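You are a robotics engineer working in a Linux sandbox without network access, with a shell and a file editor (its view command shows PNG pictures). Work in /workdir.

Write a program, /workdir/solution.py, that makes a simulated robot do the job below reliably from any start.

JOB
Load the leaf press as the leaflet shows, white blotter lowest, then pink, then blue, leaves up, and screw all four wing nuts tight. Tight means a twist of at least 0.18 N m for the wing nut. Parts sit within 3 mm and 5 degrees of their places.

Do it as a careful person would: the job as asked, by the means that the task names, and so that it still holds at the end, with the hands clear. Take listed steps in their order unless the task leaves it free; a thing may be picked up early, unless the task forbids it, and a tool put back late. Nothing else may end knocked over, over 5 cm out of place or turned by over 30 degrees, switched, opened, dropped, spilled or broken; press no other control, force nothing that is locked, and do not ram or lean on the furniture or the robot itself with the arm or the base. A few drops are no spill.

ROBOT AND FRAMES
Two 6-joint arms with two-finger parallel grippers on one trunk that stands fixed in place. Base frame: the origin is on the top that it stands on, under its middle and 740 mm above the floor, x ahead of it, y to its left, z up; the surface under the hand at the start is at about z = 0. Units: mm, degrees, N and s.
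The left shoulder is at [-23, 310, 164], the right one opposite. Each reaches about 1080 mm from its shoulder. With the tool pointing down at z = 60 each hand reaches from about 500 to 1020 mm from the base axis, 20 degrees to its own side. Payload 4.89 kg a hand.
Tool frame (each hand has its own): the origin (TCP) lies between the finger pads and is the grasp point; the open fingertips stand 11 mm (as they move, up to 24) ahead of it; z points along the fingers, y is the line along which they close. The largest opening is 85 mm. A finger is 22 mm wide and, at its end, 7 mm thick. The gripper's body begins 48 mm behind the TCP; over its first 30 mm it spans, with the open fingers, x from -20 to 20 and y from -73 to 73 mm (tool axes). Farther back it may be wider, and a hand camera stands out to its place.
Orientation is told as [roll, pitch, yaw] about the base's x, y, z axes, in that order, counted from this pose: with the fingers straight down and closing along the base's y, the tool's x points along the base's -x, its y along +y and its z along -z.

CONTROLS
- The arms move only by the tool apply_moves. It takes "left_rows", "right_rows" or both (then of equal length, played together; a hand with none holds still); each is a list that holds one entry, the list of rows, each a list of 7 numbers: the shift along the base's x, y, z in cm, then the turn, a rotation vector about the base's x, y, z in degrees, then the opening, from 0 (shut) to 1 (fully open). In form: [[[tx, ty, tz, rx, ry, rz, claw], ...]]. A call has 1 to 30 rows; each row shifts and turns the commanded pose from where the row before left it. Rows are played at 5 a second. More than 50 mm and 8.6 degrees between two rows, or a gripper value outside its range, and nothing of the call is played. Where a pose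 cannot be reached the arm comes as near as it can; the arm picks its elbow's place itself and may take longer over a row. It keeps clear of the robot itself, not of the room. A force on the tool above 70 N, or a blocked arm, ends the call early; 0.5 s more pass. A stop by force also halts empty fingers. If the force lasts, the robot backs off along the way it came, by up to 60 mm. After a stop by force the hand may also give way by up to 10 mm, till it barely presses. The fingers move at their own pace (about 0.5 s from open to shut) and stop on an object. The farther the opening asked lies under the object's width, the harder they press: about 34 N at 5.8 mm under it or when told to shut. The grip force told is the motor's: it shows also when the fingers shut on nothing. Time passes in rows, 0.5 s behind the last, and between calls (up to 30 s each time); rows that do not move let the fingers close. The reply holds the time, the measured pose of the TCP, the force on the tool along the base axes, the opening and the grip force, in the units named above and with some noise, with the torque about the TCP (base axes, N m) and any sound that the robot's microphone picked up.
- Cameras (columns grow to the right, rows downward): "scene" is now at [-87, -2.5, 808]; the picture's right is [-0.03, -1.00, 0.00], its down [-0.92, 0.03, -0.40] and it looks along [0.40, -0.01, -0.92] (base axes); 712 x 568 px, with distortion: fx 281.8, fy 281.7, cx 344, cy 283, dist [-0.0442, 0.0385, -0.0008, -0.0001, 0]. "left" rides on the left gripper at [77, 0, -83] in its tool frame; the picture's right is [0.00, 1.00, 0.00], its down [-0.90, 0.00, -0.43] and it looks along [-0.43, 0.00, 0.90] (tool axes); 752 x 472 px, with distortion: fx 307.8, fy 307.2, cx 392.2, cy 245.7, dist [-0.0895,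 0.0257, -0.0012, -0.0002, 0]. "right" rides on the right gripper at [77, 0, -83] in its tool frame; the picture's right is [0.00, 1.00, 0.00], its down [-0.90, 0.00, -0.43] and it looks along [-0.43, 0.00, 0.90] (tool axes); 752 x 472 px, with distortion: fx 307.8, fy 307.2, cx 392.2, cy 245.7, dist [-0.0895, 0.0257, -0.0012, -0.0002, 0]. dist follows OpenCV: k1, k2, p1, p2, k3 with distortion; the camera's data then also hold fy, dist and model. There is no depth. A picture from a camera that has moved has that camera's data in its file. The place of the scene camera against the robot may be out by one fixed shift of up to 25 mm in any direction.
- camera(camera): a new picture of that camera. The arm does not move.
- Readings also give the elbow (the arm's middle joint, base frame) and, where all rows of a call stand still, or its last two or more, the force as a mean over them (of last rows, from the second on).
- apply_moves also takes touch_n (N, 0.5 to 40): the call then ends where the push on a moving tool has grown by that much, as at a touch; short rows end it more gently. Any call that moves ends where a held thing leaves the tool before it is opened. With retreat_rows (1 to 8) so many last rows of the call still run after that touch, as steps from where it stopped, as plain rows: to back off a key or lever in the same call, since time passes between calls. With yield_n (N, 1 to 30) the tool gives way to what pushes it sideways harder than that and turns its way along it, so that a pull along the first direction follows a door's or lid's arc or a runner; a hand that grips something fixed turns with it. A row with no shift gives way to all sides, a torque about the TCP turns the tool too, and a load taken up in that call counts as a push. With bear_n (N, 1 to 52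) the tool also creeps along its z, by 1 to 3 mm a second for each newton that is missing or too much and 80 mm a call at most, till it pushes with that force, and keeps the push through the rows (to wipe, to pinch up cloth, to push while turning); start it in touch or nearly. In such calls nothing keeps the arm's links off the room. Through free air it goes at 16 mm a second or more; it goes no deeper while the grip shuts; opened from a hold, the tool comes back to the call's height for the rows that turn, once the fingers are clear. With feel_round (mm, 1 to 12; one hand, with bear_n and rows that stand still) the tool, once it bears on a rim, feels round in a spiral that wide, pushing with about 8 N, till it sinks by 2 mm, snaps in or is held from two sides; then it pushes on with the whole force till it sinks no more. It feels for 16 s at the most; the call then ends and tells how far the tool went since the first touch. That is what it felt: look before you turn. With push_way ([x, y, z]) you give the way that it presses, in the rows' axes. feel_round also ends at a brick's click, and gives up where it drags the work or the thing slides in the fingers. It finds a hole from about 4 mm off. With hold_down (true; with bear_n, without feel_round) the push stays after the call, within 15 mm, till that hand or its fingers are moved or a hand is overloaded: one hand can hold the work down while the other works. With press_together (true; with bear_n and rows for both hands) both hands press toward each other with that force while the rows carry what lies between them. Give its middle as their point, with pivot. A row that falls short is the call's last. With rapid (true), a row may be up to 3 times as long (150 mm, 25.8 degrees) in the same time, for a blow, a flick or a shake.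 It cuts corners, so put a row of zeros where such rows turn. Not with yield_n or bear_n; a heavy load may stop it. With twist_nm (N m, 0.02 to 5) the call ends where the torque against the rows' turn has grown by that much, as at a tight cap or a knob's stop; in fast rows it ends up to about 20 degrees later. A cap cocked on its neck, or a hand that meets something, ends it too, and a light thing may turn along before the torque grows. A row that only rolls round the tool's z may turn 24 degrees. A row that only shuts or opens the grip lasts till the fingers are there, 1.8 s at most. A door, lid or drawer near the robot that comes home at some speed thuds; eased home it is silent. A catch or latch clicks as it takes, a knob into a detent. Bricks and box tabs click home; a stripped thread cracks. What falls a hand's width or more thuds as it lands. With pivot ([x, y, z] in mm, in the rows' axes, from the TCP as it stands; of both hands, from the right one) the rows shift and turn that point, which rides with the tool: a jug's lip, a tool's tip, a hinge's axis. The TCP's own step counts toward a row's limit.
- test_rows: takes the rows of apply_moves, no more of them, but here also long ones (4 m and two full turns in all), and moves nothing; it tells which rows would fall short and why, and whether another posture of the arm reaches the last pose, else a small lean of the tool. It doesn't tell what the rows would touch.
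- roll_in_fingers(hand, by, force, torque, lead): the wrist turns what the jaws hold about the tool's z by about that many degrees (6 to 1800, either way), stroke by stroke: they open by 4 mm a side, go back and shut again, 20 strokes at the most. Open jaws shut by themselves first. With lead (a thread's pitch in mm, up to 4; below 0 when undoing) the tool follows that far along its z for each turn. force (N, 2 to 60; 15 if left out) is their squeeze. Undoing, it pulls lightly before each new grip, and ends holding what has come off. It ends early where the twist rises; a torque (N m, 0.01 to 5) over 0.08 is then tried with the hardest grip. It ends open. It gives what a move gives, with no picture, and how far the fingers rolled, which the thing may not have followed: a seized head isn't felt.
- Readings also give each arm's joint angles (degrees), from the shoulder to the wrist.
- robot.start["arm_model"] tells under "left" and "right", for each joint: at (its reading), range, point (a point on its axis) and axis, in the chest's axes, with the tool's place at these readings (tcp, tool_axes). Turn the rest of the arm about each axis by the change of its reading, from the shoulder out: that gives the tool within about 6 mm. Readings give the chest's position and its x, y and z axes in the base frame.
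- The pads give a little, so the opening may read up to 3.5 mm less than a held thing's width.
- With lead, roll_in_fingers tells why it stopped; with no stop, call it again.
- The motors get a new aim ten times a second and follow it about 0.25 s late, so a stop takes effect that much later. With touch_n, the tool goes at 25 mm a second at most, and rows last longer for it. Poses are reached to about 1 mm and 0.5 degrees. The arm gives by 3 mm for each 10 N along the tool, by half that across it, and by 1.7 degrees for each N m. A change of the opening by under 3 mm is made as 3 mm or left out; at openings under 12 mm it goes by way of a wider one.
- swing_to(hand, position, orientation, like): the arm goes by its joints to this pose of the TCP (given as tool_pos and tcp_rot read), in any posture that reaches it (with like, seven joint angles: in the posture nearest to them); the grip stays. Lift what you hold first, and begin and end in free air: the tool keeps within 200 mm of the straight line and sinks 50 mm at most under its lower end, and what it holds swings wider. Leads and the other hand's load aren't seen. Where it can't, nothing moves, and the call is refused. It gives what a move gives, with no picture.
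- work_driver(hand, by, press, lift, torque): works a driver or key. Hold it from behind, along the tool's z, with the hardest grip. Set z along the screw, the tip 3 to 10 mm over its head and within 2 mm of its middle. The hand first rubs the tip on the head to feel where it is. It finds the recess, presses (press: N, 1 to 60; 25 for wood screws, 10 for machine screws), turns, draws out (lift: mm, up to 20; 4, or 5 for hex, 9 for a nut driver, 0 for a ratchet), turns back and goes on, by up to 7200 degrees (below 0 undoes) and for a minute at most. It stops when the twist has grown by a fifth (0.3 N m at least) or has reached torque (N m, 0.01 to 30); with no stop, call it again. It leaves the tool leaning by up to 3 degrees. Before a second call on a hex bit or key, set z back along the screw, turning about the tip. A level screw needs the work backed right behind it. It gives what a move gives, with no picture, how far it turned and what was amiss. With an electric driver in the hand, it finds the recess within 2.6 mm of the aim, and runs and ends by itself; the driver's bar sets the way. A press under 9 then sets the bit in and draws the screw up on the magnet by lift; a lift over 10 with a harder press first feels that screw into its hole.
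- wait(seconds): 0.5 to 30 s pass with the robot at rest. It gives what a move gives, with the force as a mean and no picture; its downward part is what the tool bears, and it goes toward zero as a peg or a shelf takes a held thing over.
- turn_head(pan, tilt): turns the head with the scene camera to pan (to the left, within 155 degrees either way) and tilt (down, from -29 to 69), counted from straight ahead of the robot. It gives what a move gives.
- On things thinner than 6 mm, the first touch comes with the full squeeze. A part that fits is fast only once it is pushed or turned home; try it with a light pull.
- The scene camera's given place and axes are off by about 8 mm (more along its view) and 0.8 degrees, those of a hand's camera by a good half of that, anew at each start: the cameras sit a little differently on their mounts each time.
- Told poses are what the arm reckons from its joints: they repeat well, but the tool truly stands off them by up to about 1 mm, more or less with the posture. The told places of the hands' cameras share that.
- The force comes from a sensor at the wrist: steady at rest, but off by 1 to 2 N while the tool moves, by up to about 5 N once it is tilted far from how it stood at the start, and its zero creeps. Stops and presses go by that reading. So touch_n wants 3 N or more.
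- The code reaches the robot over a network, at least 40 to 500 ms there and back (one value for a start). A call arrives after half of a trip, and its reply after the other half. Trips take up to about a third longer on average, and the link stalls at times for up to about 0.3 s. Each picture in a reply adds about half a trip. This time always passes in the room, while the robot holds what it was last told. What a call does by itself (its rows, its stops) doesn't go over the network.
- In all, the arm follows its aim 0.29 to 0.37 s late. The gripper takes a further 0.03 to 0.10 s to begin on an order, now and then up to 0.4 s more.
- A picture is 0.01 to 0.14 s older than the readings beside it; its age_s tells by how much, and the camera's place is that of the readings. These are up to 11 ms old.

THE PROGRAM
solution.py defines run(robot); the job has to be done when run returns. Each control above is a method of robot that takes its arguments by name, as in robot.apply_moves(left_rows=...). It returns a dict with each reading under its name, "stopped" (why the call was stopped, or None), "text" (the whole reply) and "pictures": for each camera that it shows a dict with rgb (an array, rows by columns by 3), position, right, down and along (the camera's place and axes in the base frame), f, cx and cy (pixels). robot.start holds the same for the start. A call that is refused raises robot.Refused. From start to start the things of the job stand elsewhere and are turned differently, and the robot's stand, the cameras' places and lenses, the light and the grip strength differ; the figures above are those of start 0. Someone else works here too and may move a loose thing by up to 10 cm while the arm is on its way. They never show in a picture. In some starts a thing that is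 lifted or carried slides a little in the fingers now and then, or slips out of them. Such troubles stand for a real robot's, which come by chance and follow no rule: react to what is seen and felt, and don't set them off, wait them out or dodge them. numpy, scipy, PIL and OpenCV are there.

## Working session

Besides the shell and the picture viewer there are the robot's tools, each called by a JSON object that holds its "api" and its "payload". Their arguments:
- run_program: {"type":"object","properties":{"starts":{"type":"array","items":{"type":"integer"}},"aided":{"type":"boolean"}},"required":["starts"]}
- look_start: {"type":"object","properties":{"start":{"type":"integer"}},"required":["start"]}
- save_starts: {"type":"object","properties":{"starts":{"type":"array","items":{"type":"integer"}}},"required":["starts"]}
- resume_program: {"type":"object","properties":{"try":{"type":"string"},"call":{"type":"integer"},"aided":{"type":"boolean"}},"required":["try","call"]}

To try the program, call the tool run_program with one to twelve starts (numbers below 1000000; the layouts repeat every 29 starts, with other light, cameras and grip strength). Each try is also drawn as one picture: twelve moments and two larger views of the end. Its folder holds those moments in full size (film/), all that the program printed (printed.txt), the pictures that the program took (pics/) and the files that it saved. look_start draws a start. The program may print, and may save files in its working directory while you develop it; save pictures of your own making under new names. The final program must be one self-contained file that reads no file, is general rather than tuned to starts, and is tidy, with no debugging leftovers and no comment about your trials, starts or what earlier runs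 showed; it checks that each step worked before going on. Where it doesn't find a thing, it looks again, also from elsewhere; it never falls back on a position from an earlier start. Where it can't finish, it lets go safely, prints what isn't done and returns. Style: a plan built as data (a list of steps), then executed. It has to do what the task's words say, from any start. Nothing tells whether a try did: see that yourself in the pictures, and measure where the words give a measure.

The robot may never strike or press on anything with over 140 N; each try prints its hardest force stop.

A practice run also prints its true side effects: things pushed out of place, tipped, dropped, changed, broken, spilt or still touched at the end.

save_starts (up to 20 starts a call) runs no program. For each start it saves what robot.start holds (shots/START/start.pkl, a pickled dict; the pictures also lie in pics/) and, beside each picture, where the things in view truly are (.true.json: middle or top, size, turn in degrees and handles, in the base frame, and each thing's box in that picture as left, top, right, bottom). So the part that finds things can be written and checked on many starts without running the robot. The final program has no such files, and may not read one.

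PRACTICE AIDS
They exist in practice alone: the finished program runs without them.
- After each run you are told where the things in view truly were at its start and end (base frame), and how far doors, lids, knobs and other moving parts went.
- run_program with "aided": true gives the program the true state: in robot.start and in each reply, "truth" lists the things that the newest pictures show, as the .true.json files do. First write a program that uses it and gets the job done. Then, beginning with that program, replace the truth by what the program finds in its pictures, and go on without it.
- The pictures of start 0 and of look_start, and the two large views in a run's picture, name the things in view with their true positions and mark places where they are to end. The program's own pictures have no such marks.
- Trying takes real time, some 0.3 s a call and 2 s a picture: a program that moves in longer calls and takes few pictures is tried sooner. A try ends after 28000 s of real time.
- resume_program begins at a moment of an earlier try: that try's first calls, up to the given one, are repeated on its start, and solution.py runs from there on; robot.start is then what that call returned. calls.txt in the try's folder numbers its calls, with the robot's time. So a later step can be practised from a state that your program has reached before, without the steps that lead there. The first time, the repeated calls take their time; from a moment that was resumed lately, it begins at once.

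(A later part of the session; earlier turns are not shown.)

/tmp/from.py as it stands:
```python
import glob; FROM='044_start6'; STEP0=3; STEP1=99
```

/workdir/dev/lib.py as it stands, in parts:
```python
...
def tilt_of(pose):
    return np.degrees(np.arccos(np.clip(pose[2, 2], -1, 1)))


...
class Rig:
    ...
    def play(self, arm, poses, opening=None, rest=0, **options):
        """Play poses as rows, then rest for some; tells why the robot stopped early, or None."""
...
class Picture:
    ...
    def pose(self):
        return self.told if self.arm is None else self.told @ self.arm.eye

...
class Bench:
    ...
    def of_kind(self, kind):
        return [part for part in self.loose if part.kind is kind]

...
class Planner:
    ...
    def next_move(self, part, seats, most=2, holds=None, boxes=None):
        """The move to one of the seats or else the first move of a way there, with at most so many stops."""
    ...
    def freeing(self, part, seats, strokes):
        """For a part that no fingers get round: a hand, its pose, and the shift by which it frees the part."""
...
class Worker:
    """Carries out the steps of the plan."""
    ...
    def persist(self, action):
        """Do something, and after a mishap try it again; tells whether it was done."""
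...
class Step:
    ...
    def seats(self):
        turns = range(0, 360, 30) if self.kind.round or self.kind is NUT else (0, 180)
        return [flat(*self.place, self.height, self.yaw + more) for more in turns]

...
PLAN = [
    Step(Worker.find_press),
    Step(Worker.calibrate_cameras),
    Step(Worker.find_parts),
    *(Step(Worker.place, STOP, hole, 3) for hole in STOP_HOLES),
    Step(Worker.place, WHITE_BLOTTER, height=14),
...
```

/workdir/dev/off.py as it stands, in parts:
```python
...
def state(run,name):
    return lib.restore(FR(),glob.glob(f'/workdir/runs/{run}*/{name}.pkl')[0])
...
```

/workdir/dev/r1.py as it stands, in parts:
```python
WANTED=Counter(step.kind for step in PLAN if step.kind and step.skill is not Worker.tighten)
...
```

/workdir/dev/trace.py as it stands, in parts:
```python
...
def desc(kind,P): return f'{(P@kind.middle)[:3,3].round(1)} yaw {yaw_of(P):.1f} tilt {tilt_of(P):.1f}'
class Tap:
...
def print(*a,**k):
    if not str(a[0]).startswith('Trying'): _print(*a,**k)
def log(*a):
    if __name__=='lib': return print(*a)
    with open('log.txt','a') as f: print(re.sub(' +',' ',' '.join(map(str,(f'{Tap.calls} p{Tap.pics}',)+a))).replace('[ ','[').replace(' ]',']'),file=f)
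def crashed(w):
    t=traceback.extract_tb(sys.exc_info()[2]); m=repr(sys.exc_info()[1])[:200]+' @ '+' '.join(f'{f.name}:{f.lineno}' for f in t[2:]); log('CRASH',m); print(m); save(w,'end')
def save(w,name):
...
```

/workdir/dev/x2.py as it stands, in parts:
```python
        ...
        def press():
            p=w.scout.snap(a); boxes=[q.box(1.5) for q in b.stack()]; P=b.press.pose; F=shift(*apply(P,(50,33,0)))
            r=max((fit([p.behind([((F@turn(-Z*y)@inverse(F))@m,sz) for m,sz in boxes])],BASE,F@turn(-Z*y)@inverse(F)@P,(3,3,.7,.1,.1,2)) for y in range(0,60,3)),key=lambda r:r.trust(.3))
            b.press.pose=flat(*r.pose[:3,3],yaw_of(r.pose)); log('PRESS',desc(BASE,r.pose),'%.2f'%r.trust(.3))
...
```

```bash
cd /workdir && cat src/60_looking*; cat dev/r1.py dev/trace.py dev/off.py dev/nut_test.py
```

```text
# ----------------------------------------------------------------------------------- looking

CAMERA_PLACE = np.array([77.0, 0.0, -83.0])
SIGHT_LINE = unit(np.array([-0.33, 0.0, 0.94]))     # passes the picture's middle on the side away from the fingers
SWEEPS = (([(130, 110), (350, 40), (340, 320), (330, 620), (170, 640)], 320),
          ([(80, 250), (230, 130), (420, 170), (260, 300), (420, 440), (230, 480), (380, 720), (100, 620)], 250),
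          ([(120, 60), (300, 60), (180, 260), (440, 320), (260, 520), (400, 600), (160, 740)], 280))
FALSE_LEVELS = (-10.0, 10.0)    # where the table may seem to be to a camera whose true place is not yet known
SURE = 0.7              # the trust in a fit from which on it is taken for the part


def viewpoints(rig, arm, target, distance, sway, leans=(20, 5, 35, -12)):
    """Tool poses, the handiest first, from which a hand's camera has a free view of a point that is so far aside."""
    other = rig.other(arm).capsules(rig.other(arm).joints)
    screens = [np.concatenate([a, b]) for a, b in zip(other, map(np.array, zip(*MAST)))]
    found = []
    for (rank, lean), yaw in itertools.product(enumerate(leans), range(0, 360, 20)):
        pose = pointing(yaw, lean)
        pose[:3, 3] = target - pose[:3, :3] @ (CAMERA_PLACE + distance * SIGHT_LINE + sway * Y)
        pose = rig.lifted(arm, pose, FULL_OPENING)
        joints = arm.solve(pose)
        if joints is None or arm.clearance(joints, FULL_OPENING, other)[0][0] < 25:
            continue
        ray = np.linspace(target, apply(pose, CAMERA_PLACE), 12)
        if (segment_distance(ray, *screens[:2]) - screens[2]).min() > -5:
            found.append((60 * rank + np.abs(joints - arm.joints) @ (1, 1, 1, 1, 1, 0.5), pose))
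    return [pose for _, pose in sorted(found, key=lambda entry: entry[0])]


def face_up(kind, pose):
    """A large part's pose, turned over about its length if it points down; the two look alike."""
    return pose @ kind.middle @ turn(X * 180) @ inverse(kind.middle) if kind.large and pose[2, 2] < 0 else pose


class Scout:
    """Finds and measures things with the hands' cameras."""

    def __init__(self, rig, bench):
        self.rig, self.bench = rig, bench
        self.sweeps = itertools.cycle(SWEEPS)

    def snap(self, arm):
        return Picture(self.rig.robot.camera(camera=arm.name)["pictures"][arm.name], arm)

    def views(self, arm, target, distance, count=1, sway=0.0):
        """Pictures of a point from up to so many sides, which differ as much as they can."""
        other = self.rig.other(arm)
        if arm.held or np.linalg.norm(target - arm.root) > 1100:
            return
        self.rig.park(other, other.parking or PARK_PANS[0])
        poses, taken = viewpoints(self.rig, arm, target, distance, sway), []
        for _ in range(min(count + 4, len(poses))):
            pose = max(poses, key=lambda pose: min([gap(pose, earlier)[1] for earlier in taken], default=0))
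            poses = [other for other in poses if other is not pose]
            with suppress(OutOfReach):
                self.rig.travel(arm, pose, FULL_OPENING)
                taken.append(pose)
                yield self.snap(arm)
            if len(taken) == count:
                return

    def aside(self, arm, pose, part, opening, offsets):
        """A picture of a part from one side of a pose, taken at travelling height; None if there is no room."""
        across = unit(pose[:3, 1] * (1, 1, 0))
        other = self.rig.other(arm)
        self.rig.make_room(arm, [pose], opening)
        places = []
        for (back, side), sign in itertools.product(offsets, (1, -1)):
            place = shift(*(back * np.cross(across, Z) + sign * side * across)) @ pose
            place = self.rig.lifted(arm, place, opening, arm.load())
            points, joints = apply(inverse(place), part.outline()), arm.solve(place)
            if (joints is not None and unit((points.mean(0) - CAMERA_PLACE) * (1, 0, 1)) @ SIGHT_LINE > 0.88
                    and blocked(CAMERA_PLACE, points, finger_boxes(opening)).mean() < (0.5 if part.kind.large else 0.1)):
                room = arm.clearance(joints, opening, other.capsules(other.joints), load=arm.load())[0][0]
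                detour = gap(arm.pose, place)[0] / 80 if arm.held else 0
                places += [(len(places) // 2 - min(room, 55) / 15 + detour, place)] if room > 5 else []
        for _, place in sorted(places, key=lambda entry: entry[0]):
            with suppress(OutOfReach):
                self.rig.cross(arm, place, opening, 2)
                return self.snap(arm)
        return None

    # -- the table as a whole

    def sweep(self, targets, distance):
        """Pictures of the whole table; each hand takes its own half."""
        pictures = []
        for arm in sorted(self.rig.arms, key=lambda arm: arm.parking is not None):
            side = np.sign(arm.root[1])
            taken = [picture for x, y in targets for picture in self.views(arm, np.array([x, side * y, 10.0]), distance)]
            if arm.grey is None and taken:
                arm.grey = np.median([picture.grey for picture in taken[:3]], 0)
            for picture in taken:
                picture.grey = picture.table_colour()
            pictures += taken
        return pictures

    def take_stock(self, pictures, wanted):
        """Enter the parts as they are laid out, the large ones first."""
        bench = self.bench
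        for kind in sorted(wanted, key=lambda kind: -np.prod(kind.size)):
            found = [entry for picture in pictures for entry in self.candidates(picture, kind, picture.aim(), 280, False)]
            for trust, pose, result in apart(kind, found)[:wanted[kind]]:
                hover = bench.hover(Part(kind, pose))
                part = Part(kind, result.sightings[0].picture.raised(pose, -hover * (abs(hover) < 8)))
                log('candidate', kind.name, round(trust, 2), desc(kind, part.pose)) if trust < .8 else 0
                if trust > 0.45:
                    bench.loose.append(part)
                    bench.stands += part.stands()

    def candidates(self, picture, kind, place, reach, strayed):
        """Parts of a kind (trust, pose, fit) that a picture shows near a place and that are not yet known."""
        found = detect(picture, kind, place, reach, self.bench.levels(place, reach) if strayed else ())
        return [entry for entry in found if self.bench.admits(Part(kind, entry[1], strayed=strayed))]

    def looks_round(self, place):
        """Pictures of the table round a place, from ever more sides."""
        arms = sorted(self.rig.arms, key=lambda arm: np.linalg.norm(arm.pose[:3, 3] - place))
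        for (distance, count), arm in itertools.product(((270, 3), (215, 3)), arms):
            for picture in self.views(arm, place, distance, count):
                self.bench.chart(picture)
                yield picture

    def agreed(self, kind, place, pictures, guesses):
        """The stray part near a place, at one of the guessed poses or askew, on which two pictures agree."""
        bench = self.bench
        if kind.large:
            known = [other.outline() for other in bench.loose + bench.stack() if other.kind.colour is kind.colour]
            guesses = itertools.chain(guesses, spot_askew(pictures, kind, place, known))
        best, most = None, 0.6
        for guess in guesses:
            result = self.refit(Part(kind, guess), pictures)
            part = Part(kind, face_up(kind, result.pose), strayed=True)
            if result.trust() > most and bench.admits(part):
                best, most = part, result.trust()
            if most > 0.92:
                break
        log('candidate', kind.name, round(most, 2), best and desc(kind, best.pose))
        return best

    def search_round(self, kind, place, most=None):
        """Look round a place, at most so often, for a part that has strayed; tells whether it was found."""
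        seen = []
        for picture in itertools.islice(self.looks_round(place), most):
            guesses = []
            for _, pose, _ in self.candidates(picture, kind, place, 170, True):
                guesses += [pose] if all(max(gap(pose, other)) > 5 for other in guesses) else []
            for earlier, more in seen[:-3:-1]:
                if part := self.agreed(kind, place, [picture, earlier], guesses[:12] + more[:12]):
                    self.bench.loose.append(part)
                    return True
            seen.append((picture, guesses))
        return False

    def search(self, kind, place):
        """Look for a part of a kind that is missing: round a place, if one is given, then everywhere."""
        if place is None or not self.search_round(kind, place):
            found = [entry for picture in self.sweep(*next(self.sweeps))
                     for entry in self.candidates(picture, kind, picture.aim(), 280, True)]
            any(self.search_round(kind, Part(kind, pose).middle(), 3) for _, pose, _ in apart(kind, found)[:3])

    def find_press(self, pictures):
        found = apart(BASE, [entry for picture in pictures
                             for entry in detect(picture, BASE, picture.aim(), 280, FALSE_LEVELS)])
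        if not found or found[0][0] < 0.5:
            raise Trouble("the press base was not found")
        self.bench.press = Part(BASE, found[0][1])

    def find_press_again(self):
        """Look for the press, with what is built on it, round the place where it was."""
        press, before = self.bench.press, self.bench.press.pose
        for picture in self.looks_round(press.middle()):
            for _, pose in [*spot(picture, BASE, press.middle(), 200, 0, before[2, 3])[:3], (0, before)]:
                press.pose = nearest_half_turn(pose, before)
                if self.measure_press([picture]):
                    return
                press.pose = before
        raise Trouble("the press was not found again")

    # -- the cameras' true places

    def sight_press(self, arm):
        """Sightings of the bare press base from several sides."""
        sightings = []
        for picture in itertools.chain(*(self.views(arm, self.bench.press.middle(), 215, 3, sway) for sway in (90, -90))):
            found = detect(picture, BASE, self.bench.press.middle(), 150, FALSE_LEVELS)
            if found and found[0][0] > SURE:
                sightings.append(sight(picture, BASE, nearest_half_turn(found[0][1], self.bench.press.pose), 2))
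        if len(sightings) < 4:
            raise Trouble(f"the {arm.name} camera did not see enough of the press base")
        return sightings

    def calibrate(self, arm, sightings, height, doubt):
        """Solve for the camera's true place and for the press, whose top is at about that height."""
        x, y, _ = self.bench.press.pose[:3, 3]
        level = flat(x, y, height - BASE_TOP, yaw_of(self.bench.press.pose))

        def misses(step):
            return np.concatenate([s.misses(level @ nudge(step[6:]), s.picture.told @ nudge(step[:6]))
                                   for s in sightings])
        step = np.zeros(12)
        for scale in (60, 10, 2, 0.7):
            step = robust_solve(misses, step, (6, 6, 8, 1, 1, 1, 50, 50, doubt, 0.1, 0.1, 20), scale)
        if np.mean(np.abs(misses(step)) < 0.9) < 0.8:
            raise Trouble(f"the {arm.name} camera's views of the press base do not agree")
        arm.eye = nudge(step[:6])
        self.bench.press.pose = level @ nudge(step[6:])

    # -- single things

    def measure_press(self, pictures, load=None):
        """Refresh the press's pose; tells whether the pictures show it where it was."""
        boxes = [part.box(1.5) for part in self.bench.stack() + [part for part in self.bench.loose if part.strayed]]
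        pictures = [picture.behind(boxes + ([load.moved(picture.tool).box(2.5)] if load else []))
                    for picture in pictures]
        result = fit(pictures, BASE, self.bench.press.pose, (3, 3, 0.7, 0.1, 0.1, 2))
        log('press', desc(BASE, result.pose), 'q %.2f s %.2f c %.2f' % (result.quality, result.shown, result.colour))
        if result.trust(0.15) > SURE:
            x, y, z = result.pose[:3, 3]
            self.bench.press.pose = flat(x, y, z, yaw_of(result.pose))
        return result.trust(0.15) > SURE

    def refit(self, part, pictures):
        """The best fit of a loose part at about its known pose; if the pictures allow it, at rest on its support."""
        kind, first = part.kind, pictures[0]

        def attempt(pose, doubt):
            wobble = max(kind.wobble, min(tilt_of(pose), 20) / 2 * kind.large)
            spread = 3, 3, doubt, wobble, wobble, 4
            return fit(pictures, kind.look(pose), pose, spread, reaches=(10, 6, 4, 2.5, 2))
        heights, leeway = ((0,), 8) if len(pictures) == 1 else ((0, 5, -5), 2.5)
        free = max((attempt(first.raised(pose, height), 3) for pose in kind.variants(part.pose) for height in heights),
                   key=Fit.trust)
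        hover = self.bench.hover(Part(kind, free.pose))
        resting = attempt(first.raised(free.pose, -hover), 0.3)
        log('  refit', 'free %.2f hover %.1f rest %.2f' % (free.trust(), hover, resting.trust()))
        return resting if abs(hover) < leeway and resting.trust() > free.trust() - 0.12 else free

    def measure_nut(self, nut, picture, weight):
        """Refresh the turn and, with that weight, the height of a nut on its stud; tells whether it is there."""
        press = self.bench.press.pose
        best = max((fit([picture], NUT, press @ shift(z=higher) @ nut.pose @ turn(Z * yaw), (0.4, 0.4, 2, 1, 1, 8),
                        reaches=(8, 5, 3, 2)) for yaw in range(0, 180, 20) for higher in (0, 3)), key=Fit.trust)
        pose = inverse(press) @ best.pose
        log('nut', nut.pose[2, 3].round(1), pose[:3, 3], 'yaw %.0f tilt %.0f t %.2f' % (wrap(yaw_of(pose) - yaw_of(nut.pose), 180), tilt_of(pose), best.trust()))
        if best.trust() > 0.5:
            nut.pose = flat(*nut.pose[:2, 3], nut.pose[2, 3] + weight * (pose[2, 3] - nut.pose[2, 3]), yaw_of(pose))
        return best.trust() > 0.5

    def measure_held(self, arm, picture, refine=True):
        """Refresh the pose of what the hand holds; tells whether it has slid or turned in the fingers.

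        The camera lies in the plane in which a part can slide, so it tells little about the way along its view.
        """
        part, tool = arm.held, picture.tool
        level = flat(0, 0, 0, np.degrees(np.arctan2(-tool[0, 1], tool[1, 1])))
        looks = [part.kind] + [replace(WASHER, wall=1.6)] * (part.kind is WASHER)
        cock, sway, twist = part.kind.play

        def merit(result):
            return (result.quality * min(1, result.shown / 0.25)
                    - 0.004 * np.abs(result.step[[0, 1, 2, 4]]).sum())

        def attempt(axes, spread, slide=0, tip=0):
            guess = [*axes[:3, :3].T @ tool[:3, 2] * slide, 0, tip, 0]
            return max((fit([picture], look, tool @ part.pose, spread, axes, (7, 4, 2.5, 2), guess) for look in looks),
                       key=merit)
        steady = attempt(level, (1.5, 1, 0.4, cock, sway, twist))
        slid = max((attempt(tool, (0.7, 1, 8, cock, sway, twist), slide) for slide in (0, 5, -5, 10)), key=merit)
        moved = (np.linalg.norm(slid.step[:3]) > 2 and merit(slid) > merit(steady) + (0.1 if abs(steady.step[0]) < 1.6 else -0.1))
        best = slid if moved else steady
        if merit(best) < 0.6:
            turned = max((attempt(level, (3, 1, 5, cock, 20, twist), *guess) for guess in itertools.product(
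                (0, 4, -3), (4, -4, 9, -9, 16, -16, 25, -25))), key=merit)
            best, moved = (turned, True) if merit(turned) > merit(best) + 0.25 else (best, moved)
        log('held', 'MOVED' * int(moved), steady.step, '%.2f' % merit(steady), slid.step, '%.2f' % merit(slid), *([best.step, merit(best)] if best is not slid and best is not steady else []))
        if merit(best) > 0.45 and (moved or refine):
            part.pose = inverse(tool) @ best.pose
        return moved and merit(best) > 0.45
WANTED=Counter(step.kind for step in PLAN if step.kind and step.skill is not Worker.tighten)
ATTEMPTS=16
def steps(w,first=0,last=99):
    try:
        for i,step in list(enumerate(PLAN))[first:last]:
            log('STEP',i,step)
            if not w.persist(step): print('GAVE UP',i,step); break
            w.rig.play(w.rig.arms[0],[]); save(w,f's{i+1}')
        else: print('ALL DONE')
        w.persist(Worker.recover); w.persist(Worker.withdraw); save(w,'end')
    except Exception: crashed(w)
    log('real',{k:round(v) for k,v in Tap.real.items()},round(time.time()-Tap.t0))
def run(robot):
    w=Worker(Tap(robot),WANTED); Tap.rig=w.rig; steps(w)

# ---- development only
import re, pickle, time, os, sys, traceback
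np.set_printoptions(suppress=True, precision=1, linewidth=200)
def desc(kind,P): return f'{(P@kind.middle)[:3,3].round(1)} yaw {yaw_of(P):.1f} tilt {tilt_of(P):.1f}'
class Tap:
    calls=0; clock=0; pics=0; shots=[]; real=Counter(); t0=time.time()
    def __init__(s,r): s.r=r; s.start=r.start; s.Refused=r.Refused
    def __getattr__(s,n):
        f=getattr(s.r,n)
        def g(**k):
            t=time.time(); out=f(**k); Tap.real[n]+=time.time()-t; Tap.calls+=1; Tap.clock=out.get('clock',Tap.clock)
            if n=='apply_moves':
                with open('moves.pkl','ab') as h: pickle.dump((Tap.calls,k,[a.pose for a in Tap.rig.arms],{x:out[x] for x in out if x not in('pictures','text','truth')}),h)
            if n=='camera':
                Tap.pics+=1; a=[a for a in Tap.rig.arms if a.name==k['camera']][0]
                Tap.shots.append((a.pose,a.opening,{k:v for k,v in out['pictures'][a.name].items() if k!='rgb'})); pickle.dump(Tap.shots,open('pics.pkl','wb'))
            return out
        return g
_print=print
def print(*a,**k):
    if not str(a[0]).startswith('Trying'): _print(*a,**k)
def log(*a):
    if __name__=='lib': return print(*a)
    with open('log.txt','a') as f: print(re.sub(' +',' ',' '.join(map(str,(f'{Tap.calls} p{Tap.pics}',)+a))).replace('[ ','[').replace(' ]',']'),file=f)
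def crashed(w):
    t=traceback.extract_tb(sys.exc_info()[2]); m=repr(sys.exc_info()[1])[:200]+' @ '+' '.join(f'{f.name}:{f.lineno}' for f in t[2:]); log('CRASH',m); print(m); save(w,'end')
def save(w,name):
    r=w.rig.robot; w.rig.robot=None; rep=w.rig.reply; w.rig.reply=None
    names={id(v):k for k,v in globals().items() if isinstance(v,Kind)}
    st=dict(arms=[{k:(v if k!='held' or v is None else (names[id(v.kind)],v.pose,v.width,v.origin)) for k,v in a.__dict__.items()} for a in w.rig.arms],
        bench={k:v for k,v in w.bench.__dict__.items() if k in('stands','sums','boards','limits')},
        parts={k:[(names[id(p.kind)],p.pose,0,None,p.strayed) for p in v] for k,v in dict(loose=w.bench.loose,built=w.bench.built,press=[w.bench.press] if w.bench.press else []).items()},calls=Tap.calls,pics=Tap.pics)
    st['bench']['sums']=np.float32(st['bench']['sums'])
    pickle.dump(st,open(name+'.pkl','wb')); w.rig.robot=r; w.rig.reply=rep
    log(f'{Tap.clock:.0f}s saved',name)
def restore(robot,path):
    st=pickle.load(open(path,'rb')); G=globals(); start=robot.start
    robot.start=pickle.load(open('/workdir/shots/0/start.pkl','rb')); w=Worker(robot,Counter(step.kind for step in PLAN if step.kind and step.skill is not Worker.tighten)); robot.start=start
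    for a,d in zip(w.rig.arms,st['arms']):
        a.__dict__.update(d)
        if a.held: a.held=Part(G[a.held[0]],*a.held[1:])
    w.bench.__dict__.update(st['bench']); P={k:[Part(G[n],*p) for n,*p in v] for k,v in st['parts'].items()}
    w.bench.loose,w.bench.built,w.bench.press=P['loose'],P['built'],(P['press']+[None])[0]
    Tap.calls=st['calls']; Tap.rig=w.rig
    if start and 'left_tool_pos' in start: w.rig.note(dict(start,stopped=None))
    return w
def why_short(rig,arm,goal):
    o=rig.other(arm); q=arm.solve(goal)
    t=rig.robot.test_rows(**{arm.name+'_rows':[rows_of(arm.pose,[goal],arm.asked)]})['text']
    log('SHORT',arm.name,goal[:3,3],*between(arm.pose,goal),'q',arm.joints,'other',o.joints,'own',None if q is None else arm.clearance(np.array([q,arm.joints]),arm.opening,o.capsules(o.joints))[0],' '.join(t.split())[:330])
    with open('/workdir/dev/shorts.txt','a') as f: _print(repr((arm.name,arm.joints.tolist(),o.joints.tolist(),None if q is None else q.tolist(),arm.opening,' '.join(t.split())[:330])),file=f)
"""offline helpers: load a run's state and pictures"""
import sys,glob; sys.path.insert(0,'/workdir/dev')
from viz import *
import lib
exec(open('/workdir/dev/trace.py').read(),lib.__dict__); lib.Tap.calls=0
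class FR: start=None
def state(run,name):
    return lib.restore(FR(),glob.glob(f'/workdir/runs/{run}*/{name}.pkl')[0])
def pic(run,w,n):
    """n-th picture taken by the program (1-based), with the tool pose saved by the tap"""
    d=glob.glob(f'/workdir/runs/{run}*')[0]
    f=sorted((x for x in glob.glob(d+'/pics/*.png') if not x.split('/')[-1].startswith('000')),key=lambda x:int(x.split('/')[-1].split('_')[0]))[n-1]
    j=json.load(open(f[:-3]+'json')); j['rgb']=cv2.imread(f)[...,::-1]
    arm=copy.copy(w.rig.arms[f.endswith('right.png')])
    T=np.eye(4); T[:3]=np.stack([j[k] for k in('right','down','along','position')],1)
    C=np.eye(4); s,c=np.sin(np.radians(25.6)),np.cos(np.radians(25.6)); C[:3]=np.array([[0,1,0],[-c,0,-s],[-s,0,c],[77,0,-83]]).T
    arm.pose=T@inverse(C)
    try:
        L=pickle.load(open(d+'/pics.pkl','rb'))[n-1]; arm.pose,arm.opening=L[:2]; j.update(L[2])
    except Exception: pass
    p=Picture(j,arm); p.file=f; return p
def moves(run):
    out=[]
    with open(glob.glob(f'/workdir/runs/{run}*/moves.pkl')[0],'rb') as h:
        while True:
            try: out.append(pickle.load(h))
            except EOFError: return out
def replay(m,w):
    n,k,poses,out=m; i=int('right_rows' in k); arm=w.rig.arms[i]; P=poses[i]; L=[]
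    for r in k[arm.name+'_rows'][0]:
        Q=turn(np.array(r[3:6]))@P; Q[:3,3]=P[:3,3]+10*np.array(r[:3]); P=Q; L.append(P)
    return arm,L
from plan_test import *
def work(s):
    cv2.setNumThreads(1)
    rig,b=world(s); pl=Planner(rig,b); out=[]; t0=time.time()
    for a in rig.arms: a.parking=100
    for kind,*at in STEPS:
        part=next(p for p in b.loose if p.kind is kind)
        if kind is not NUT: b.built.append(Part(kind,seats_of(kind,*at)[0])); b.loose.remove(part); continue
        m0=part.middle(); o='(%d,%d r%d %s)'%(*m0[:2],np.hypot(*m0[:2]),'up' if tilt_of(part.pose)<45 else '%d'%wrap(np.degrees(np.arctan2(part.pose[1,2],part.pose[0,2])-np.arctan2(m0[1],m0[0]))))
        for _ in range(4):
            m=pl.next_move(part,seats_of(kind,*at))
            if not m: o+='FAIL'; break
            o+=m.hold.arm.name[0].upper()+(str(m.hold.lean) if m.hold.lean else '')+' xyzw'[kind.grips.index(m.hold.grip)].strip()+('g' if m.hold.grounded else '')
            if not m.stops: b.built.append(Part(kind,m.target)); break
            part.pose=kind.settled(m.target); part.strayed=True; o+='>'
        b.loose.remove(part); out.append(o)
    return f'{s} {time.time()-t0:.0f}s '+' '.join(out)
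if __name__=='__main__':
    import multiprocessing as mp
    with mp.Pool(2) as pool:
        for r in pool.imap(work,map(int,sys.argv[1:])): print(r,flush=True)
```

```bash
cd /workdir && cat src/40_vision*; cat dev/plan_test.py dev/lg.sh dev/res.sh dev/build.sh dev/py
```

```text
# ------------------------------------------------------------------------------------ vision

EDGE_NOISE = 0.35       # pixels
FAINT_EDGE = 3.0        # grey levels in half a pixel


def finger_boxes(opening):
    """Tool-frame boxes (middle pose, size) of the fingers, their links and the palm, a little oversize."""
    tip, side = tip_reach(opening), opening / 2
    return [(shift(0, sign * (side + y), tip - back), size) for sign in (-1, 1) for y, back, size in (
        (3.7, 19, (24, 9.5, 40)), (10, 27, (18, 12, 42)), (17, 66, (42, 36, 52)))] + [(shift(z=-64), (42, 90, 34))]


def blocked(origin, points, boxes):
    """Which of the points are hidden from the origin behind one of the boxes."""
    rays = (points - origin).reshape(-1, 3).T
    hidden = np.zeros(rays.shape[1], bool)
    for middle, size in boxes:
        start, half = (origin - middle[:3, 3]) @ middle[:3, :3], np.array(size) / 2
        slowness = 1 / (middle[:3, :3].T @ rays + 1e-9)
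        a, b = (-half - start)[:, None] * slowness, (half - start)[:, None] * slowness
        enter, leave = np.minimum(a, b).max(0), np.maximum(a, b).min(0)
        hidden |= (enter < leave) & (enter < 1) & (leave > 0)
    return hidden.reshape(points.shape[:-1])


class Picture:
    """A picture with its camera's place.  A hand's picture also knows the tool's pose."""

    def __init__(self, shot, arm=None):
        self.rgb = np.float32(shot["rgb"])
        self.told = np.eye(4)
        self.told[:3] = np.stack([shot[key] for key in ("right", "down", "along", "position")], 1)
        self.focus = np.array([shot["f"], shot.get("fy", shot["f"])])
        self.centre = np.array([shot["cx"], shot["cy"]]) - 0.5
        self.lens = np.array(shot.get("dist", np.zeros(5)), float)
        self.arm = arm
        self.tool = None if arm is None else arm.pose.copy()
        self.screens = [] if arm is None else [(arm.pose @ m, size) for m, size in finger_boxes(arm.opening)]
        self.grey = self.table_colour()

    @property
    def pose(self):
        return self.told if self.arm is None else self.told @ self.arm.eye

    def behind(self, boxes):
        """The same picture, with what these boxes hide left out."""
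        picture = copy.copy(self)
        picture.screens = self.screens + boxes
        return picture

    def aim(self):
        """The point of the table in the picture's middle."""
        return self.pose[:3, 3] - self.pose[:3, 2] * self.pose[2, 3] / self.pose[2, 2]

    def raised(self, pose, height):
        """A pose moved along its line of sight till it is that much higher."""
        ray = self.pose[:3, 3] - pose[:3, 3]
        return shift(*ray * height / ray[2]) @ pose

    def project(self, points, pose=None):
        pose = self.pose if pose is None else pose
        local = (points - pose[:3, 3]) @ pose[:3, :3]
        depth = np.maximum(local[..., 2], 1.0)
        x, y = local[..., 0] / depth, local[..., 1] / depth
        k1, k2, p1, p2, _ = self.lens
        square = np.minimum(x * x + y * y, 4.0)
        radial = 1 + square * (k1 + k2 * square)
        return self.centre + self.focus * np.stack([x * radial + 2 * p1 * x * y + p2 * (square + 2 * x * x),
                                                    y * radial + p1 * (square + 2 * y * y) + 2 * p2 * x * y], -1)

    def shows(self, points):
        pixels = self.project(points)
        inside = ((pixels > 5) & (pixels < np.array(self.rgb.shape[1::-1]) - 6)).all(-1)
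        return inside & ~blocked(self.pose[:3, 3], points, self.screens)

    def colours(self, pixels):
        pixels = np.float32(pixels)
        return cv2.remap(self.rgb, pixels[..., 0], pixels[..., 1], cv2.INTER_LINEAR, borderMode=cv2.BORDER_REPLICATE)

    @staticmethod
    def raw_tint(colours):
        red, green, blue = np.moveaxis(np.log(np.maximum(colours, 0) + 4), -1, 0)
        return np.stack([red - green, blue - green, green], -1)

    def tint(self, colours):
        return self.raw_tint(colours) - self.grey

    def table_colour(self):
        """The tint of the bare table, which shows the camera's colour cast and exposure."""
        points = plane_grid((270, 0), (280, 800), 8.0, 0.0)
        tints = self.raw_tint(self.colours(self.project(points)))[self.shows(points)]
        known = getattr(self.arm, "grey", None)
        grey = np.array([-0.07, -0.11, np.log(120)]) if known is None else known.copy()
        for reach in (0.12, 0.08, 0.06, 0.05) if known is None else (0.05,):
            near = tints[(np.linalg.norm(tints[:, :2] - grey[:2], axis=1) < reach) & (tints[:, 2] > np.log(45))]
            if len(near) > 60:
                grey[2] = np.percentile(near[:, 2], 60)
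                grey[:2] = np.median(near[:, :2], 0) if known is None else grey[:2]
        return grey

    def plan_view(self, colour, points):
        """How much each point of a grid has a colour, and whether it can be seen."""
        seen = self.shows(points)
        return np.float32(colour.likeness(self.tint(self.colours(self.project(points)))) * seen), np.float32(seen)


def plane_grid(middle, reach, step, z):
    """Level points, with x along the columns and y along the rows."""
    x, y = (m + step * np.arange(-int(r / step), int(r / step) + 1) for m, r in zip(middle, np.broadcast_to(reach, 2)))
    return np.stack([*np.meshgrid(x, y), np.full((len(y), len(x)), float(z))], -1)


# -- searching by colour and shape

def stencil(kind, pose, eye, z, cells):
    """Masks of a part and of its surroundings, as a view from the eye casts them on the level z."""
    step, half, band = np.linalg.norm(kind.size) / cells, int(0.7 * cells), cells // 18
    body = np.zeros((2 * half + 1,) * 2, np.uint8)
    middle = (pose @ kind.middle)[:2, 3]
    for piece in kind.pieces:
        points = apply(pose, piece[piece[:, 2] == kind.size[2]] if len(kind.edges) else piece)
        cast = eye + (points - eye) * ((z - eye[2]) / (points[:, 2:] - eye[2]))
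        hull = cv2.convexHull(np.int32(((cast[:, :2] - middle) / step + half) * 16 + 0.5))
        cv2.fillConvexPoly(body, hull, 1, shift=4)
    kernel = np.ones((2 * band + 1,) * 2, np.uint8)
    around = cv2.dilate(body, kernel) - body
    if min(kind.size[:2]) > 40:
        body -= cv2.erode(body, kernel)         # leaves cover a blotter's middle
    return np.float32(body / body.sum()), np.float32(around / around.sum())


def match(picture, kind, attitude, place, yaws, cells, slack):
    """The best (score, yaw, place) of a part near a place, on a grid of so many cells to its length."""
    step = np.linalg.norm(kind.size) / cells
    like, seen = picture.plan_view(kind.colour, plane_grid(place[:2], (int(0.7 * cells) + slack + 0.5) * step,
                                                           step, place[2]))
    trials = []
    for yaw in yaws:
        masks = stencil(kind, flat(place[0], place[1], 0, yaw) @ attitude, picture.pose[:3, 3], place[2], cells)
        body, around = (cv2.matchTemplate(like, mask, cv2.TM_CCORR) for mask in masks)
        if not seen.all():
            body /= np.maximum(cv2.matchTemplate(seen, masks[0], cv2.TM_CCORR), 0.7)
            around /= np.maximum(cv2.matchTemplate(seen, masks[1], cv2.TM_CCORR), 0.3)
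        _, score, _, at = cv2.minMaxLoc(body - 0.7 * around)
        trials.append((score, yaw, place + np.array([at[0] - slack, at[1] - slack, 0]) * step))
    return max(trials, key=lambda trial: trial[0])


def peaks_of(scores, grid, spacing, least, most):
    """The highest peaks (score, point) of scores on a grid, before the leaflet."""
    peaks = np.argwhere((scores == ndimage.maximum_filter(scores, int(spacing) | 1)) & (scores > least)
                        & (grid[..., 0] < LEAFLET_FOOT - 10))
    return sorted(((scores[tuple(at)], grid[tuple(at)]) for at in peaks), key=lambda peak: -peak[0])[:most]


def spot_washers(picture, middle, reach, support):
    """Washers have the table's colour, so they are found by their two round edges."""
    step = 0.9
    grid = plane_grid(middle[:2], reach, step, support + WASHER.size[2])
    light = cv2.GaussianBlur(np.log(picture.colours(picture.project(grid)).mean(-1) + 20), (0, 0), 0.7)
    slope = cv2.Sobel(light, cv2.CV_32F, 1, 0) + 1j * cv2.Sobel(light, cv2.CV_32F, 0, 1)
    direction = slope ** 2 / (np.abs(slope) ** 2 + 0.15 ** 2) * picture.shows(grid)
    offsets = plane_grid((0, 0), 12, step, 0) @ (1, 1j, 0)
    rings = [np.exp(-(np.abs(offsets) - radius) ** 2 / 0.8) for radius in (9.0, 3.25)]
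    radial = np.exp(2j * np.angle(offsets)) * (0.7 * rings[0] / rings[0].sum() + 0.3 * rings[1] / rings[1].sum())
    scores = sum(cv2.filter2D(np.float32(part(direction)), -1, np.float32(part(radial))) for part in (np.real, np.imag))
    return [(score, shift(x, y, support)) for score, (x, y, _) in peaks_of(scores, grid, 20, 0.3, 10)]


def spot(picture, kind, middle, reach, rest, support):
    """Rough poses (score, pose) of parts of one kind in a picture, within reach of a place."""
    if kind is WASHER:
        return spot_washers(picture, middle, reach, support)
    attitude, period = kind.rests[rest]
    attitude = shift(z=support) @ attitude
    kind = kind.look(attitude)
    z = apply(attitude, kind.edges[:1, :3] if len(kind.edges) else kind.points())[:, 2].mean()
    width = min(max(kind.size[1], 10), 60)
    step = max(width / 10, 1.5)
    grid = plane_grid(middle[:2], reach, step, z)
    blurred = cv2.GaussianBlur(picture.plan_view(kind.colour, grid)[0], (0, 0), 0.35 * width / step)
    blurred -= 0.7 * cv2.GaussianBlur(blurred, (0, 0), 0.9 * width / step)
    found = []
    for _, place in peaks_of(blurred, grid, 1.2 * width / step, 0.09, 10 if period else 30):
        score, yaw, place = match(picture, kind, attitude, place, range(0, period or 1, 12), 36, 15)
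        if score > 0.2:
            yaws = yaw + np.arange(-6, 7, 2) if period else [0]
            score, yaw, place = match(picture, kind, attitude, place, yaws, 72, 5)
        if score > 0.25:
            found.append((score, flat(place[0], place[1], 0, yaw) @ attitude))
    return apart(kind, found)


def spot_askew(pictures, kind, middle, known):
    """Rough poses of a large part that may lean on anything, by a random search for its colour in several pictures.

    known: the corners of other things of that colour.
    """
    samples = np.array(rim(*kind.size[:2], kind.size[2] / 2, 12))
    points = np.concatenate([samples[:, :3] + out * samples[:, 3:6] for out in (-4, 4 + kind.size[2] / 2)])
    weights = np.repeat((1, -0.7), len(samples)) / len(samples) / len(pictures)
    likes = [np.float32(kind.colour.likeness(picture.tint(picture.rgb))) for picture in pictures]
    for (picture, like), outline in itertools.product(zip(pictures, likes), known):
        if picture.shows(outline).any():
            cv2.fillConvexPoly(like, cv2.convexHull(np.int32(picture.project(outline))), 0.1)
    chance = np.random.default_rng(0)
    for _ in range(4):
        states = chance.uniform(-1, 1, (3000, 6)) * (110, 110, 35, 90, 35, 90) + (*middle[:2], 35, 0, 0, 0)
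        for spread in np.geomspace(0.25, 0.01, 14):
            axes = Rotation.from_euler("xyz", states[:, 3:], degrees=True).as_matrix()
            places = points @ axes.transpose(0, 2, 1) + states[:, None, :3]
            scores = 0.02 * np.minimum(places[:, :len(samples), 2].min(1), 0)
            for picture, like in zip(pictures, likes):
                blurred = cv2.GaussianBlur(like, (0, 0), 0.5 + 20 * spread)
                scores += cv2.remap(blurred, np.float32(picture.project(places)), None, cv2.INTER_LINEAR) @ weights
            best = states[np.argsort(-scores)[:30]]
            states = np.vstack([best, chance.normal(best.repeat(15, 0), spread * np.array([60, 60, 60, 90, 50, 50]))])
        if scores.max() > 0.25:
            x, y, z, roll, tip, yaw = best[0]
            yield flat(x, y, z, yaw) @ turn(Y * tip) @ turn(X * roll)


def apart(kind, found):
    """The best of scored poses (score, pose, ...) that do not stand for one and the same part."""
    kept = []
    for entry in sorted(found, key=lambda entry: -entry[0]):
        if not any(overlap(kind, entry[1], kind, other[1]) for other in kept):
            kept.append(entry)
    return kept


def overlap(kind, pose, other_kind, other_pose):
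    """Whether, seen from above, a part's middle lies so near another part that both cannot be there."""
    middle, other = pose @ kind.middle, other_pose @ other_kind.middle
    point = np.append(middle[:2, 3], other[2, 3])
    return box_distance(point, [(other, other_kind.size)]) < min(max(min(kind.size[:2]) / 2 - 1, 6), 12)


# -- fitting a part to the edges in pictures

def expected_edges(picture, kind, pose):
    """Part-frame points on edges that the picture should show, their normals in it, and their flags."""
    if len(kind.edges):
        return drawn_edges(picture, kind.edges, pose, kind.wall)
    outline = outline_edges(picture, kind, pose)
    if len(kind.marks) and unit(picture.pose[:3, 3] - pose[:3, 3]) @ pose[:3, 2] > 0.65:
        return [np.concatenate(pair) for pair in zip(outline, drawn_edges(picture, kind.marks, pose))]
    return outline


def drawn_edges(picture, samples, pose, wall=0.0):
    points, outward = samples[:, :3], samples[:, 3:6]
    facing = (outward * (apply(inverse(pose), picture.pose[:3, 3]) - points)).sum(1) > 0
    points = points - np.outer(facing, wall * Z)
    pixels, beside, outside = (picture.project(apply(pose, points + 0.1 * step))
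                               for step in (0, np.cross(Z, outward), outward))
    normals = unit(beside - pixels)[:, ::-1] * (1, -1)
    return points, normals * np.sign(((outside - pixels) * normals).sum(1))[:, None], samples[:, 6]


def outline_edges(picture, kind, pose):
    hulls, samples = [], []
    for owner, piece in enumerate(kind.pieces):
        pixels = picture.project(apply(pose, piece))
        order = cv2.convexHull(np.float32(pixels), returnPoints=False)[:, 0]
        a, b = pixels[order], pixels[np.roll(order, -1)]
        normals = unit(b - a)[:, ::-1] * (1, -1)
        hulls.append((a, normals))
        ends = np.concatenate([[0], np.cumsum(np.linalg.norm(b - a, axis=1))])
        places = np.linspace(0, ends[-1], max(16, int(ends[-1] / 2.2)), endpoint=False)
        side = np.searchsorted(ends, places, "right") - 1
        share = ((places - ends[side]) / np.diff(ends)[side])[:, None]
        points = piece[order[side]] * (1 - share) + piece[np.roll(order, -1)[side]] * share
        samples.append(np.column_stack([points, normals[side], np.full(len(side), owner)]))
    samples = np.concatenate(samples)
    pixels = picture.project(apply(pose, samples[:, :3]))
    free = samples[:, 2] > (kind.sunk + 4 if kind.open_below else -1)
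    for owner, (a, normals) in enumerate(hulls):
        free &= (samples[:, 5] == owner) | (((pixels[:, None] - a) * normals).sum(-1).max(1) > 0.7)
    return samples[free, :3], samples[free, 3:5], np.full(free.sum(), 2)


@dataclass
class Sighting:
    """Where points of a part were found in a picture, each across its edge."""
    picture: Picture
    points: np.ndarray
    pixels: np.ndarray
    normals: np.ndarray
    coloured: np.ndarray
    weights: np.ndarray     # faint edges count less
    sought: int
    total: int

    def misses(self, pose, camera=None):
        return ((self.picture.project(apply(pose, self.points), camera) - self.pixels) * self.normals).sum(1)


def sight(picture, kind, pose, reach):
    """Search across each expected edge, up to so many pixels away, for the real one."""
    points, normals, flags = expected_edges(picture, kind, pose)
    total = len(points)
    usable = picture.shows(apply(pose, points)) & ((flags > 0) | (reach < 3))
    points, normals, flags = points[usable], normals[usable], flags[usable]
    pixels = picture.project(apply(pose, points))
    if len(points) == 0:
        return Sighting(picture, points, pixels, normals, flags, flags, 0, total)
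    offsets = np.arange(-reach - 2.5, reach + 2.6, 0.5)
    line = pixels[:, None] + offsets[:, None] * normals[:, None]
    sideways = (normals[:, ::-1] * (1, -1))[:, None]
    profile = sum(picture.colours(line + k * sideways) for k in (-0.8, 0, 0.8)) / 3
    light = (profile @ (0.3, 0.59, 0.11))[..., None]
    slope = np.linalg.norm(ndimage.gaussian_filter1d(light + 0.6 * (profile - light), 1.3, axis=1, order=1), axis=-1)
    like = kind.colour.likeness(picture.tint(profile))
    before, here, after = slope[:, 3:-5], slope[:, 4:-4], slope[:, 5:-3]
    inner, outer, offsets = like[:, :-8], like[:, 8:], offsets[4:-4]
    contrast = here / (light[:, 4:-4, 0] + 25)
    score = (np.sqrt(np.minimum(contrast, 0.25)) * np.exp(-0.5 * (offsets / (0.8 * reach)) ** 2)
             * np.where(flags[:, None] > 0, 0.25 + inner, 1)
             * (1 - np.where(flags[:, None] > 1, 0.8, 0.3 * flags[:, None]) * outer))
    score *= (here >= before) & (here > after) & (contrast > 0.012)
    at = np.arange(len(points)), score.argmax(1)
    between_steps = 0.25 * (before - after)[at] / np.minimum((before - 2 * here + after)[at], -1e-6)
    found = score[at] > 0
    pixels = pixels + (offsets[at[1]] + between_steps)[:, None] * normals
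    columns = points, pixels, normals, np.where(flags > 0, inner[at], 1), here[at] / np.hypot(here[at], FAINT_EDGE)
    return Sighting(picture, *(column[found] for column in columns), len(points), total)


def robust_solve(misses, step, spread, scale, rounds=3):
    """Gauss-Newton on a step that makes the misses small; spread is its prior, scale a tolerable miss."""
    for _ in range(rounds):
        now = misses(step)
        slopes = np.stack([misses(step + 0.01 * axis) - now for axis in np.eye(len(step))], 1) / 0.01
        weights = 1 / (1 + (now / scale) ** 2) ** 2 / max(scale, 2 * EDGE_NOISE) ** 2
        prior = np.diag(1 / np.square(spread))
        step = step - np.linalg.solve((slopes.T * weights) @ slopes + prior, (slopes.T * weights) @ now + prior @ step)
    return step


@dataclass
class Fit:
    pose: np.ndarray
    quality: float          # the share of the sought edges that lie where they should
    shown: float            # the share of the part's edges that could be sought
    colour: float           # how far the part has its kind's colour along them
    sightings: list
    step: np.ndarray        # from the pose with which it began

    def trust(self, shown=0.7):
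        return self.quality * min(1, self.shown / shown) * min(1, self.colour / 0.55)


def fit(pictures, kind, pose, spread, axes=None, reaches=(6, 4, 2.5, 2), guess=(0, 0, 0, 0, 0, 0)):
    """Refine a part's pose.

    spread: how far it may be off, along and about axes at the part's middle.  guess: where the search begins.
    """
    frame = (np.eye(4) if axes is None else axes).copy()
    frame[:3, 3] = (pose @ kind.middle)[:3, 3]
    local = inverse(frame) @ pose
    step = np.array(guess, float)
    pose = frame @ nudge(step) @ local
    for reach in reaches:
        sightings = [sight(picture, kind, pose, reach) for picture in pictures]

        def misses(trial):
            moved = frame @ nudge(trial) @ local
            return np.concatenate([s.misses(moved) * s.weights for s in sightings])
        step = robust_solve(misses, step, spread, max(reach / 3, 0.7))
        pose = frame @ nudge(step) @ local
    close = [np.abs(s.misses(pose)) < 0.9 for s in sightings]
    return Fit(pose, min(c.sum() / max(s.sought, 1) for c, s in zip(close, sightings)),
               max(s.sought / max(s.total, 1) for s in sightings),
               min(s.coloured[c].mean() if c.any() else 0 for c, s in zip(close, sightings)), sightings, step)


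def detect(picture, kind, middle, reach, levels=()):
    """Fits (trust, pose, fit) of the parts of one kind that a picture shows near a place."""
    found = []
    for rest, support in kind.lodgings(levels):
        for score, pose in spot(picture, kind, middle, reach, rest, support):
            wobble = kind.wobble
            result = fit([picture], kind.look(pose), pose, (4, 4, 5, wobble, wobble, 6))
            found.append((result.trust() * min(1, score / 0.35), result.pose, result))
    return sorted((entry for entry in found if entry[0] > 0.3), key=lambda entry: -entry[0])
import os,sys; sys.path.insert(0,'/workdir/dev')
from viz import *
KINDS=[BASE,WHITE_BLOTTER,PINK_BLOTTER,BLUE_BLOTTER,CARD,PLATE,BATTEN,WASHER,STOP,NUT]
LAY=pickle.load(open('/workdir/dev/layouts.pkl','rb'))
class FR: pass
def seats_of(kind,x,y,z,yaw):
    return [flat(x,y,z,yaw+a) for a in (range(0,360,30) if kind.round or kind is NUT else (0,180))]
STEPS=[(STOP,*h,3,0) for h in STOP_HOLES]; z=14
for k in (WHITE_BLOTTER,CARD,PINK_BLOTTER,CARD,BLUE_BLOTTER,CARD,PLATE): STEPS.append((k,0,0,z,0)); z+=k.size[2]
STEPS+=[(BATTEN,x,0,z,90) for x in(50,-50)]+[(WASHER,*s,z+12,0) for s in STUDS]+[(NUT,*s,63,0) for s in STUDS]
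def world(s):
    P,A,truth,st=survey_pics(s); r=FR(); r.start=st; rig=Rig(r); b=Bench()
    for a in A.values(): a.grey=np.median([p.grey for p in P if p.arm is a][:3],0)
    for p in P: p.grey=p.table_colour(); b.chart(p)
    for k,pose,i in LAY[s]:
        kind=KINDS[k]; pose=pose.copy()
        if kind in (NUT,BATTEN):
            m=(pose@kind.middle)[:3,3]; fl=b.floor(m[None],[])[0]
            if kind is NUT:
                up=tilt_of(pose)<45; yaw=yaw_of(pose) if up else np.degrees(np.arctan2(pose[1,2],pose[0,2]))
                pose=flat(m[0],m[1],fl,yaw)@kind.rests[0 if up else int(os.environ.get("REST",1))][0]
            else: pose=flat(m[0],m[1],fl,yaw_of(pose))
        else: pose=flat(*pose[:2,3],kind.support,yaw_of(pose))
        if kind is BASE: b.press=Part(kind,pose)
        else: b.loose.append(Part(kind,pose)); b.stands+=b.loose[-1].stands()
    return rig,b
def work(s):
    cv2.setNumThreads(1)
    rig,b=world(s); pl=Planner(rig,b); out=[]; t0=time.time()
    for a in rig.arms: a.parking=100
    for kind,*at in STEPS:
        part=next(p for p in b.loose if p.kind is kind); o=kind.name.split()[-1][:2]+':'
        for _ in range(4):
            t=time.time(); m=pl.next_move(part,seats_of(kind,*at))
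            if not m: o+='FAIL(%d,%d)'%tuple(part.middle()[:2]); break
            for a in rig.arms: a.parking=None if a is m.hold.arm else 100
            o+=m.hold.arm.name[0].upper()+(str(m.hold.lean) if m.hold.lean else '')+('x' if m.hold.grip is not kind.grips[0] else '')+('g' if m.hold.grounded else '')+('[%.0fs]'%(time.time()-t) if time.time()-t>6 else '')
            if not m.stops:
                b.built.append(Part(kind,m.target))
                if kind is NUT:
                    b.built[-1].pose=shift(z=-5)@m.target
                    try: ar,_,an=pl.stroke(b.built[-1],180); o+='/'+ar.name[0]+('' if an==180 else str(int(an)))
                    except Trouble: o+='/NOSTROKE'
                break
            part.pose=kind.settled(m.target); part.strayed=True; o+='>'
        b.loose.remove(part); out.append(o)
    return f'{s} {time.time()-t0:.0f}s '+' '.join(o if len(o)>4 else o[-1] for o in out)
if __name__=='__main__':
    import multiprocessing as mp
    with mp.Pool(2) as pool:
        for r in pool.imap(work,map(int,sys.argv[1:])): print(r,flush=True)
#!/bin/bash
# lg.sh RUN [max lines] [width]: notable log lines
cd /workdir; for d in runs/$1*; do echo "== $d"; grep -v " seen \| held \[\| press \[\| lined\| placed\|saved\|STEP\| move \|gripped\| felt \| touch\| sunk -\| sunk 0\| sunk 1\.\|found {}\| eye \| refit\| weak\| stroke 1[78]./180\| nut [0-9]\|torque grew\|rows that" $d/log.txt | cut -c1-${3:-170} | head -${2:-60}; grep "saved s" $d/log.txt | tail -1; done
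#!/bin/bash
# res.sh RUN STEP0 [STEP1] [file]
cd /workdir; echo "import glob; FROM='$1'; STEP0=$2; STEP1=${3:-99}" > /tmp/from.py; dev/build.sh dev/trace.py dev/r1.py /tmp/from.py ${4:-dev/r2.py}
grep "saved s$2\$" runs/$1*/log.txt; ls -d runs/$1*
#!/bin/bash
cd /workdir; cat src/*.py "$@" > solution.py; cat src/*.py > dev/lib.py; python3 -m py_compile solution.py
#!/bin/bash
cd /workdir; OMP_NUM_THREADS=1 PYTHONPATH=/workdir/dev:$PYTHONPATH exec python3 "$@"
```

```bash
cd /workdir
dev/build.sh dev/trace.py dev/r1.py; cat > /tmp/b1.py <<'EOF'
from off import *
import time
w=state('059_start30','s21'); b=w.bench; pl=w.planner
for p in b.loose: print(p.kind.name, lib.desc(p.kind,p.pose), p.strayed)
print('press', b.press.pose[:3,3])
step=lib.PLAN[21]
for part in b.of_kind(lib.NUT):
    for name in ('shoves','drags'):
        t=time.time(); r=pl.freeing(part, step.seats(), getattr(pl,name))
        print(name, '%.1fs'%(time.time()-t), r and (r[0].name, r[1][:3,3].round(1), round(180-lib.tilt_of(r[1])), r[2].round(1)))
    t=time.time(); m=pl.next_move(part, step.seats()); print('move', m and (m.hold.arm.name,m.hold.lean,m.hold.grip, m.stops), time.time()-t)
EOF
dev/py /tmp/b1.py
```

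```text
wing nut [ 66.9 -52.6   5.3] yaw -102.9 tilt 111.4 False
press [311.3 278.3  -0.6]
shoves 2.0s ('right', array([ 48.8, -66.5,  27.9]), 18, array([86.7, 86.7,  0. ]))
drags 3.1s ('right', array([ 70.2, -57.9,  38.3]), 15, array([ 34.4, -83.1,   0. ]))
move None 1.0855181217193604
```

```bash
cd /workdir && cat > dev/n1.py <<'EOF'
ATTEMPTS=12
def run(robot):
    w=Worker(Tap(robot),WANTED); Tap.rig=w.rig
    try:
        for i,step in list(enumerate(PLAN[:3]))+[(18+j,replace(s,skill=Worker.place)) for j,s in enumerate(PLAN[18:22])]:
            log('STEP',i,step)
            if not w.persist(step): print('GAVE UP',i,step); break
            w.rig.play(w.rig.arms[0],[]); save(w,f's{i+1}')
        else: print('ALL DONE')
        w.persist(Worker.recover); w.persist(Worker.withdraw); save(w,'end')
    except Exception: crashed(w)
EOF
dev/build.sh dev/trace.py dev/r1.py dev/n1.py
```

```text
(no output)
```

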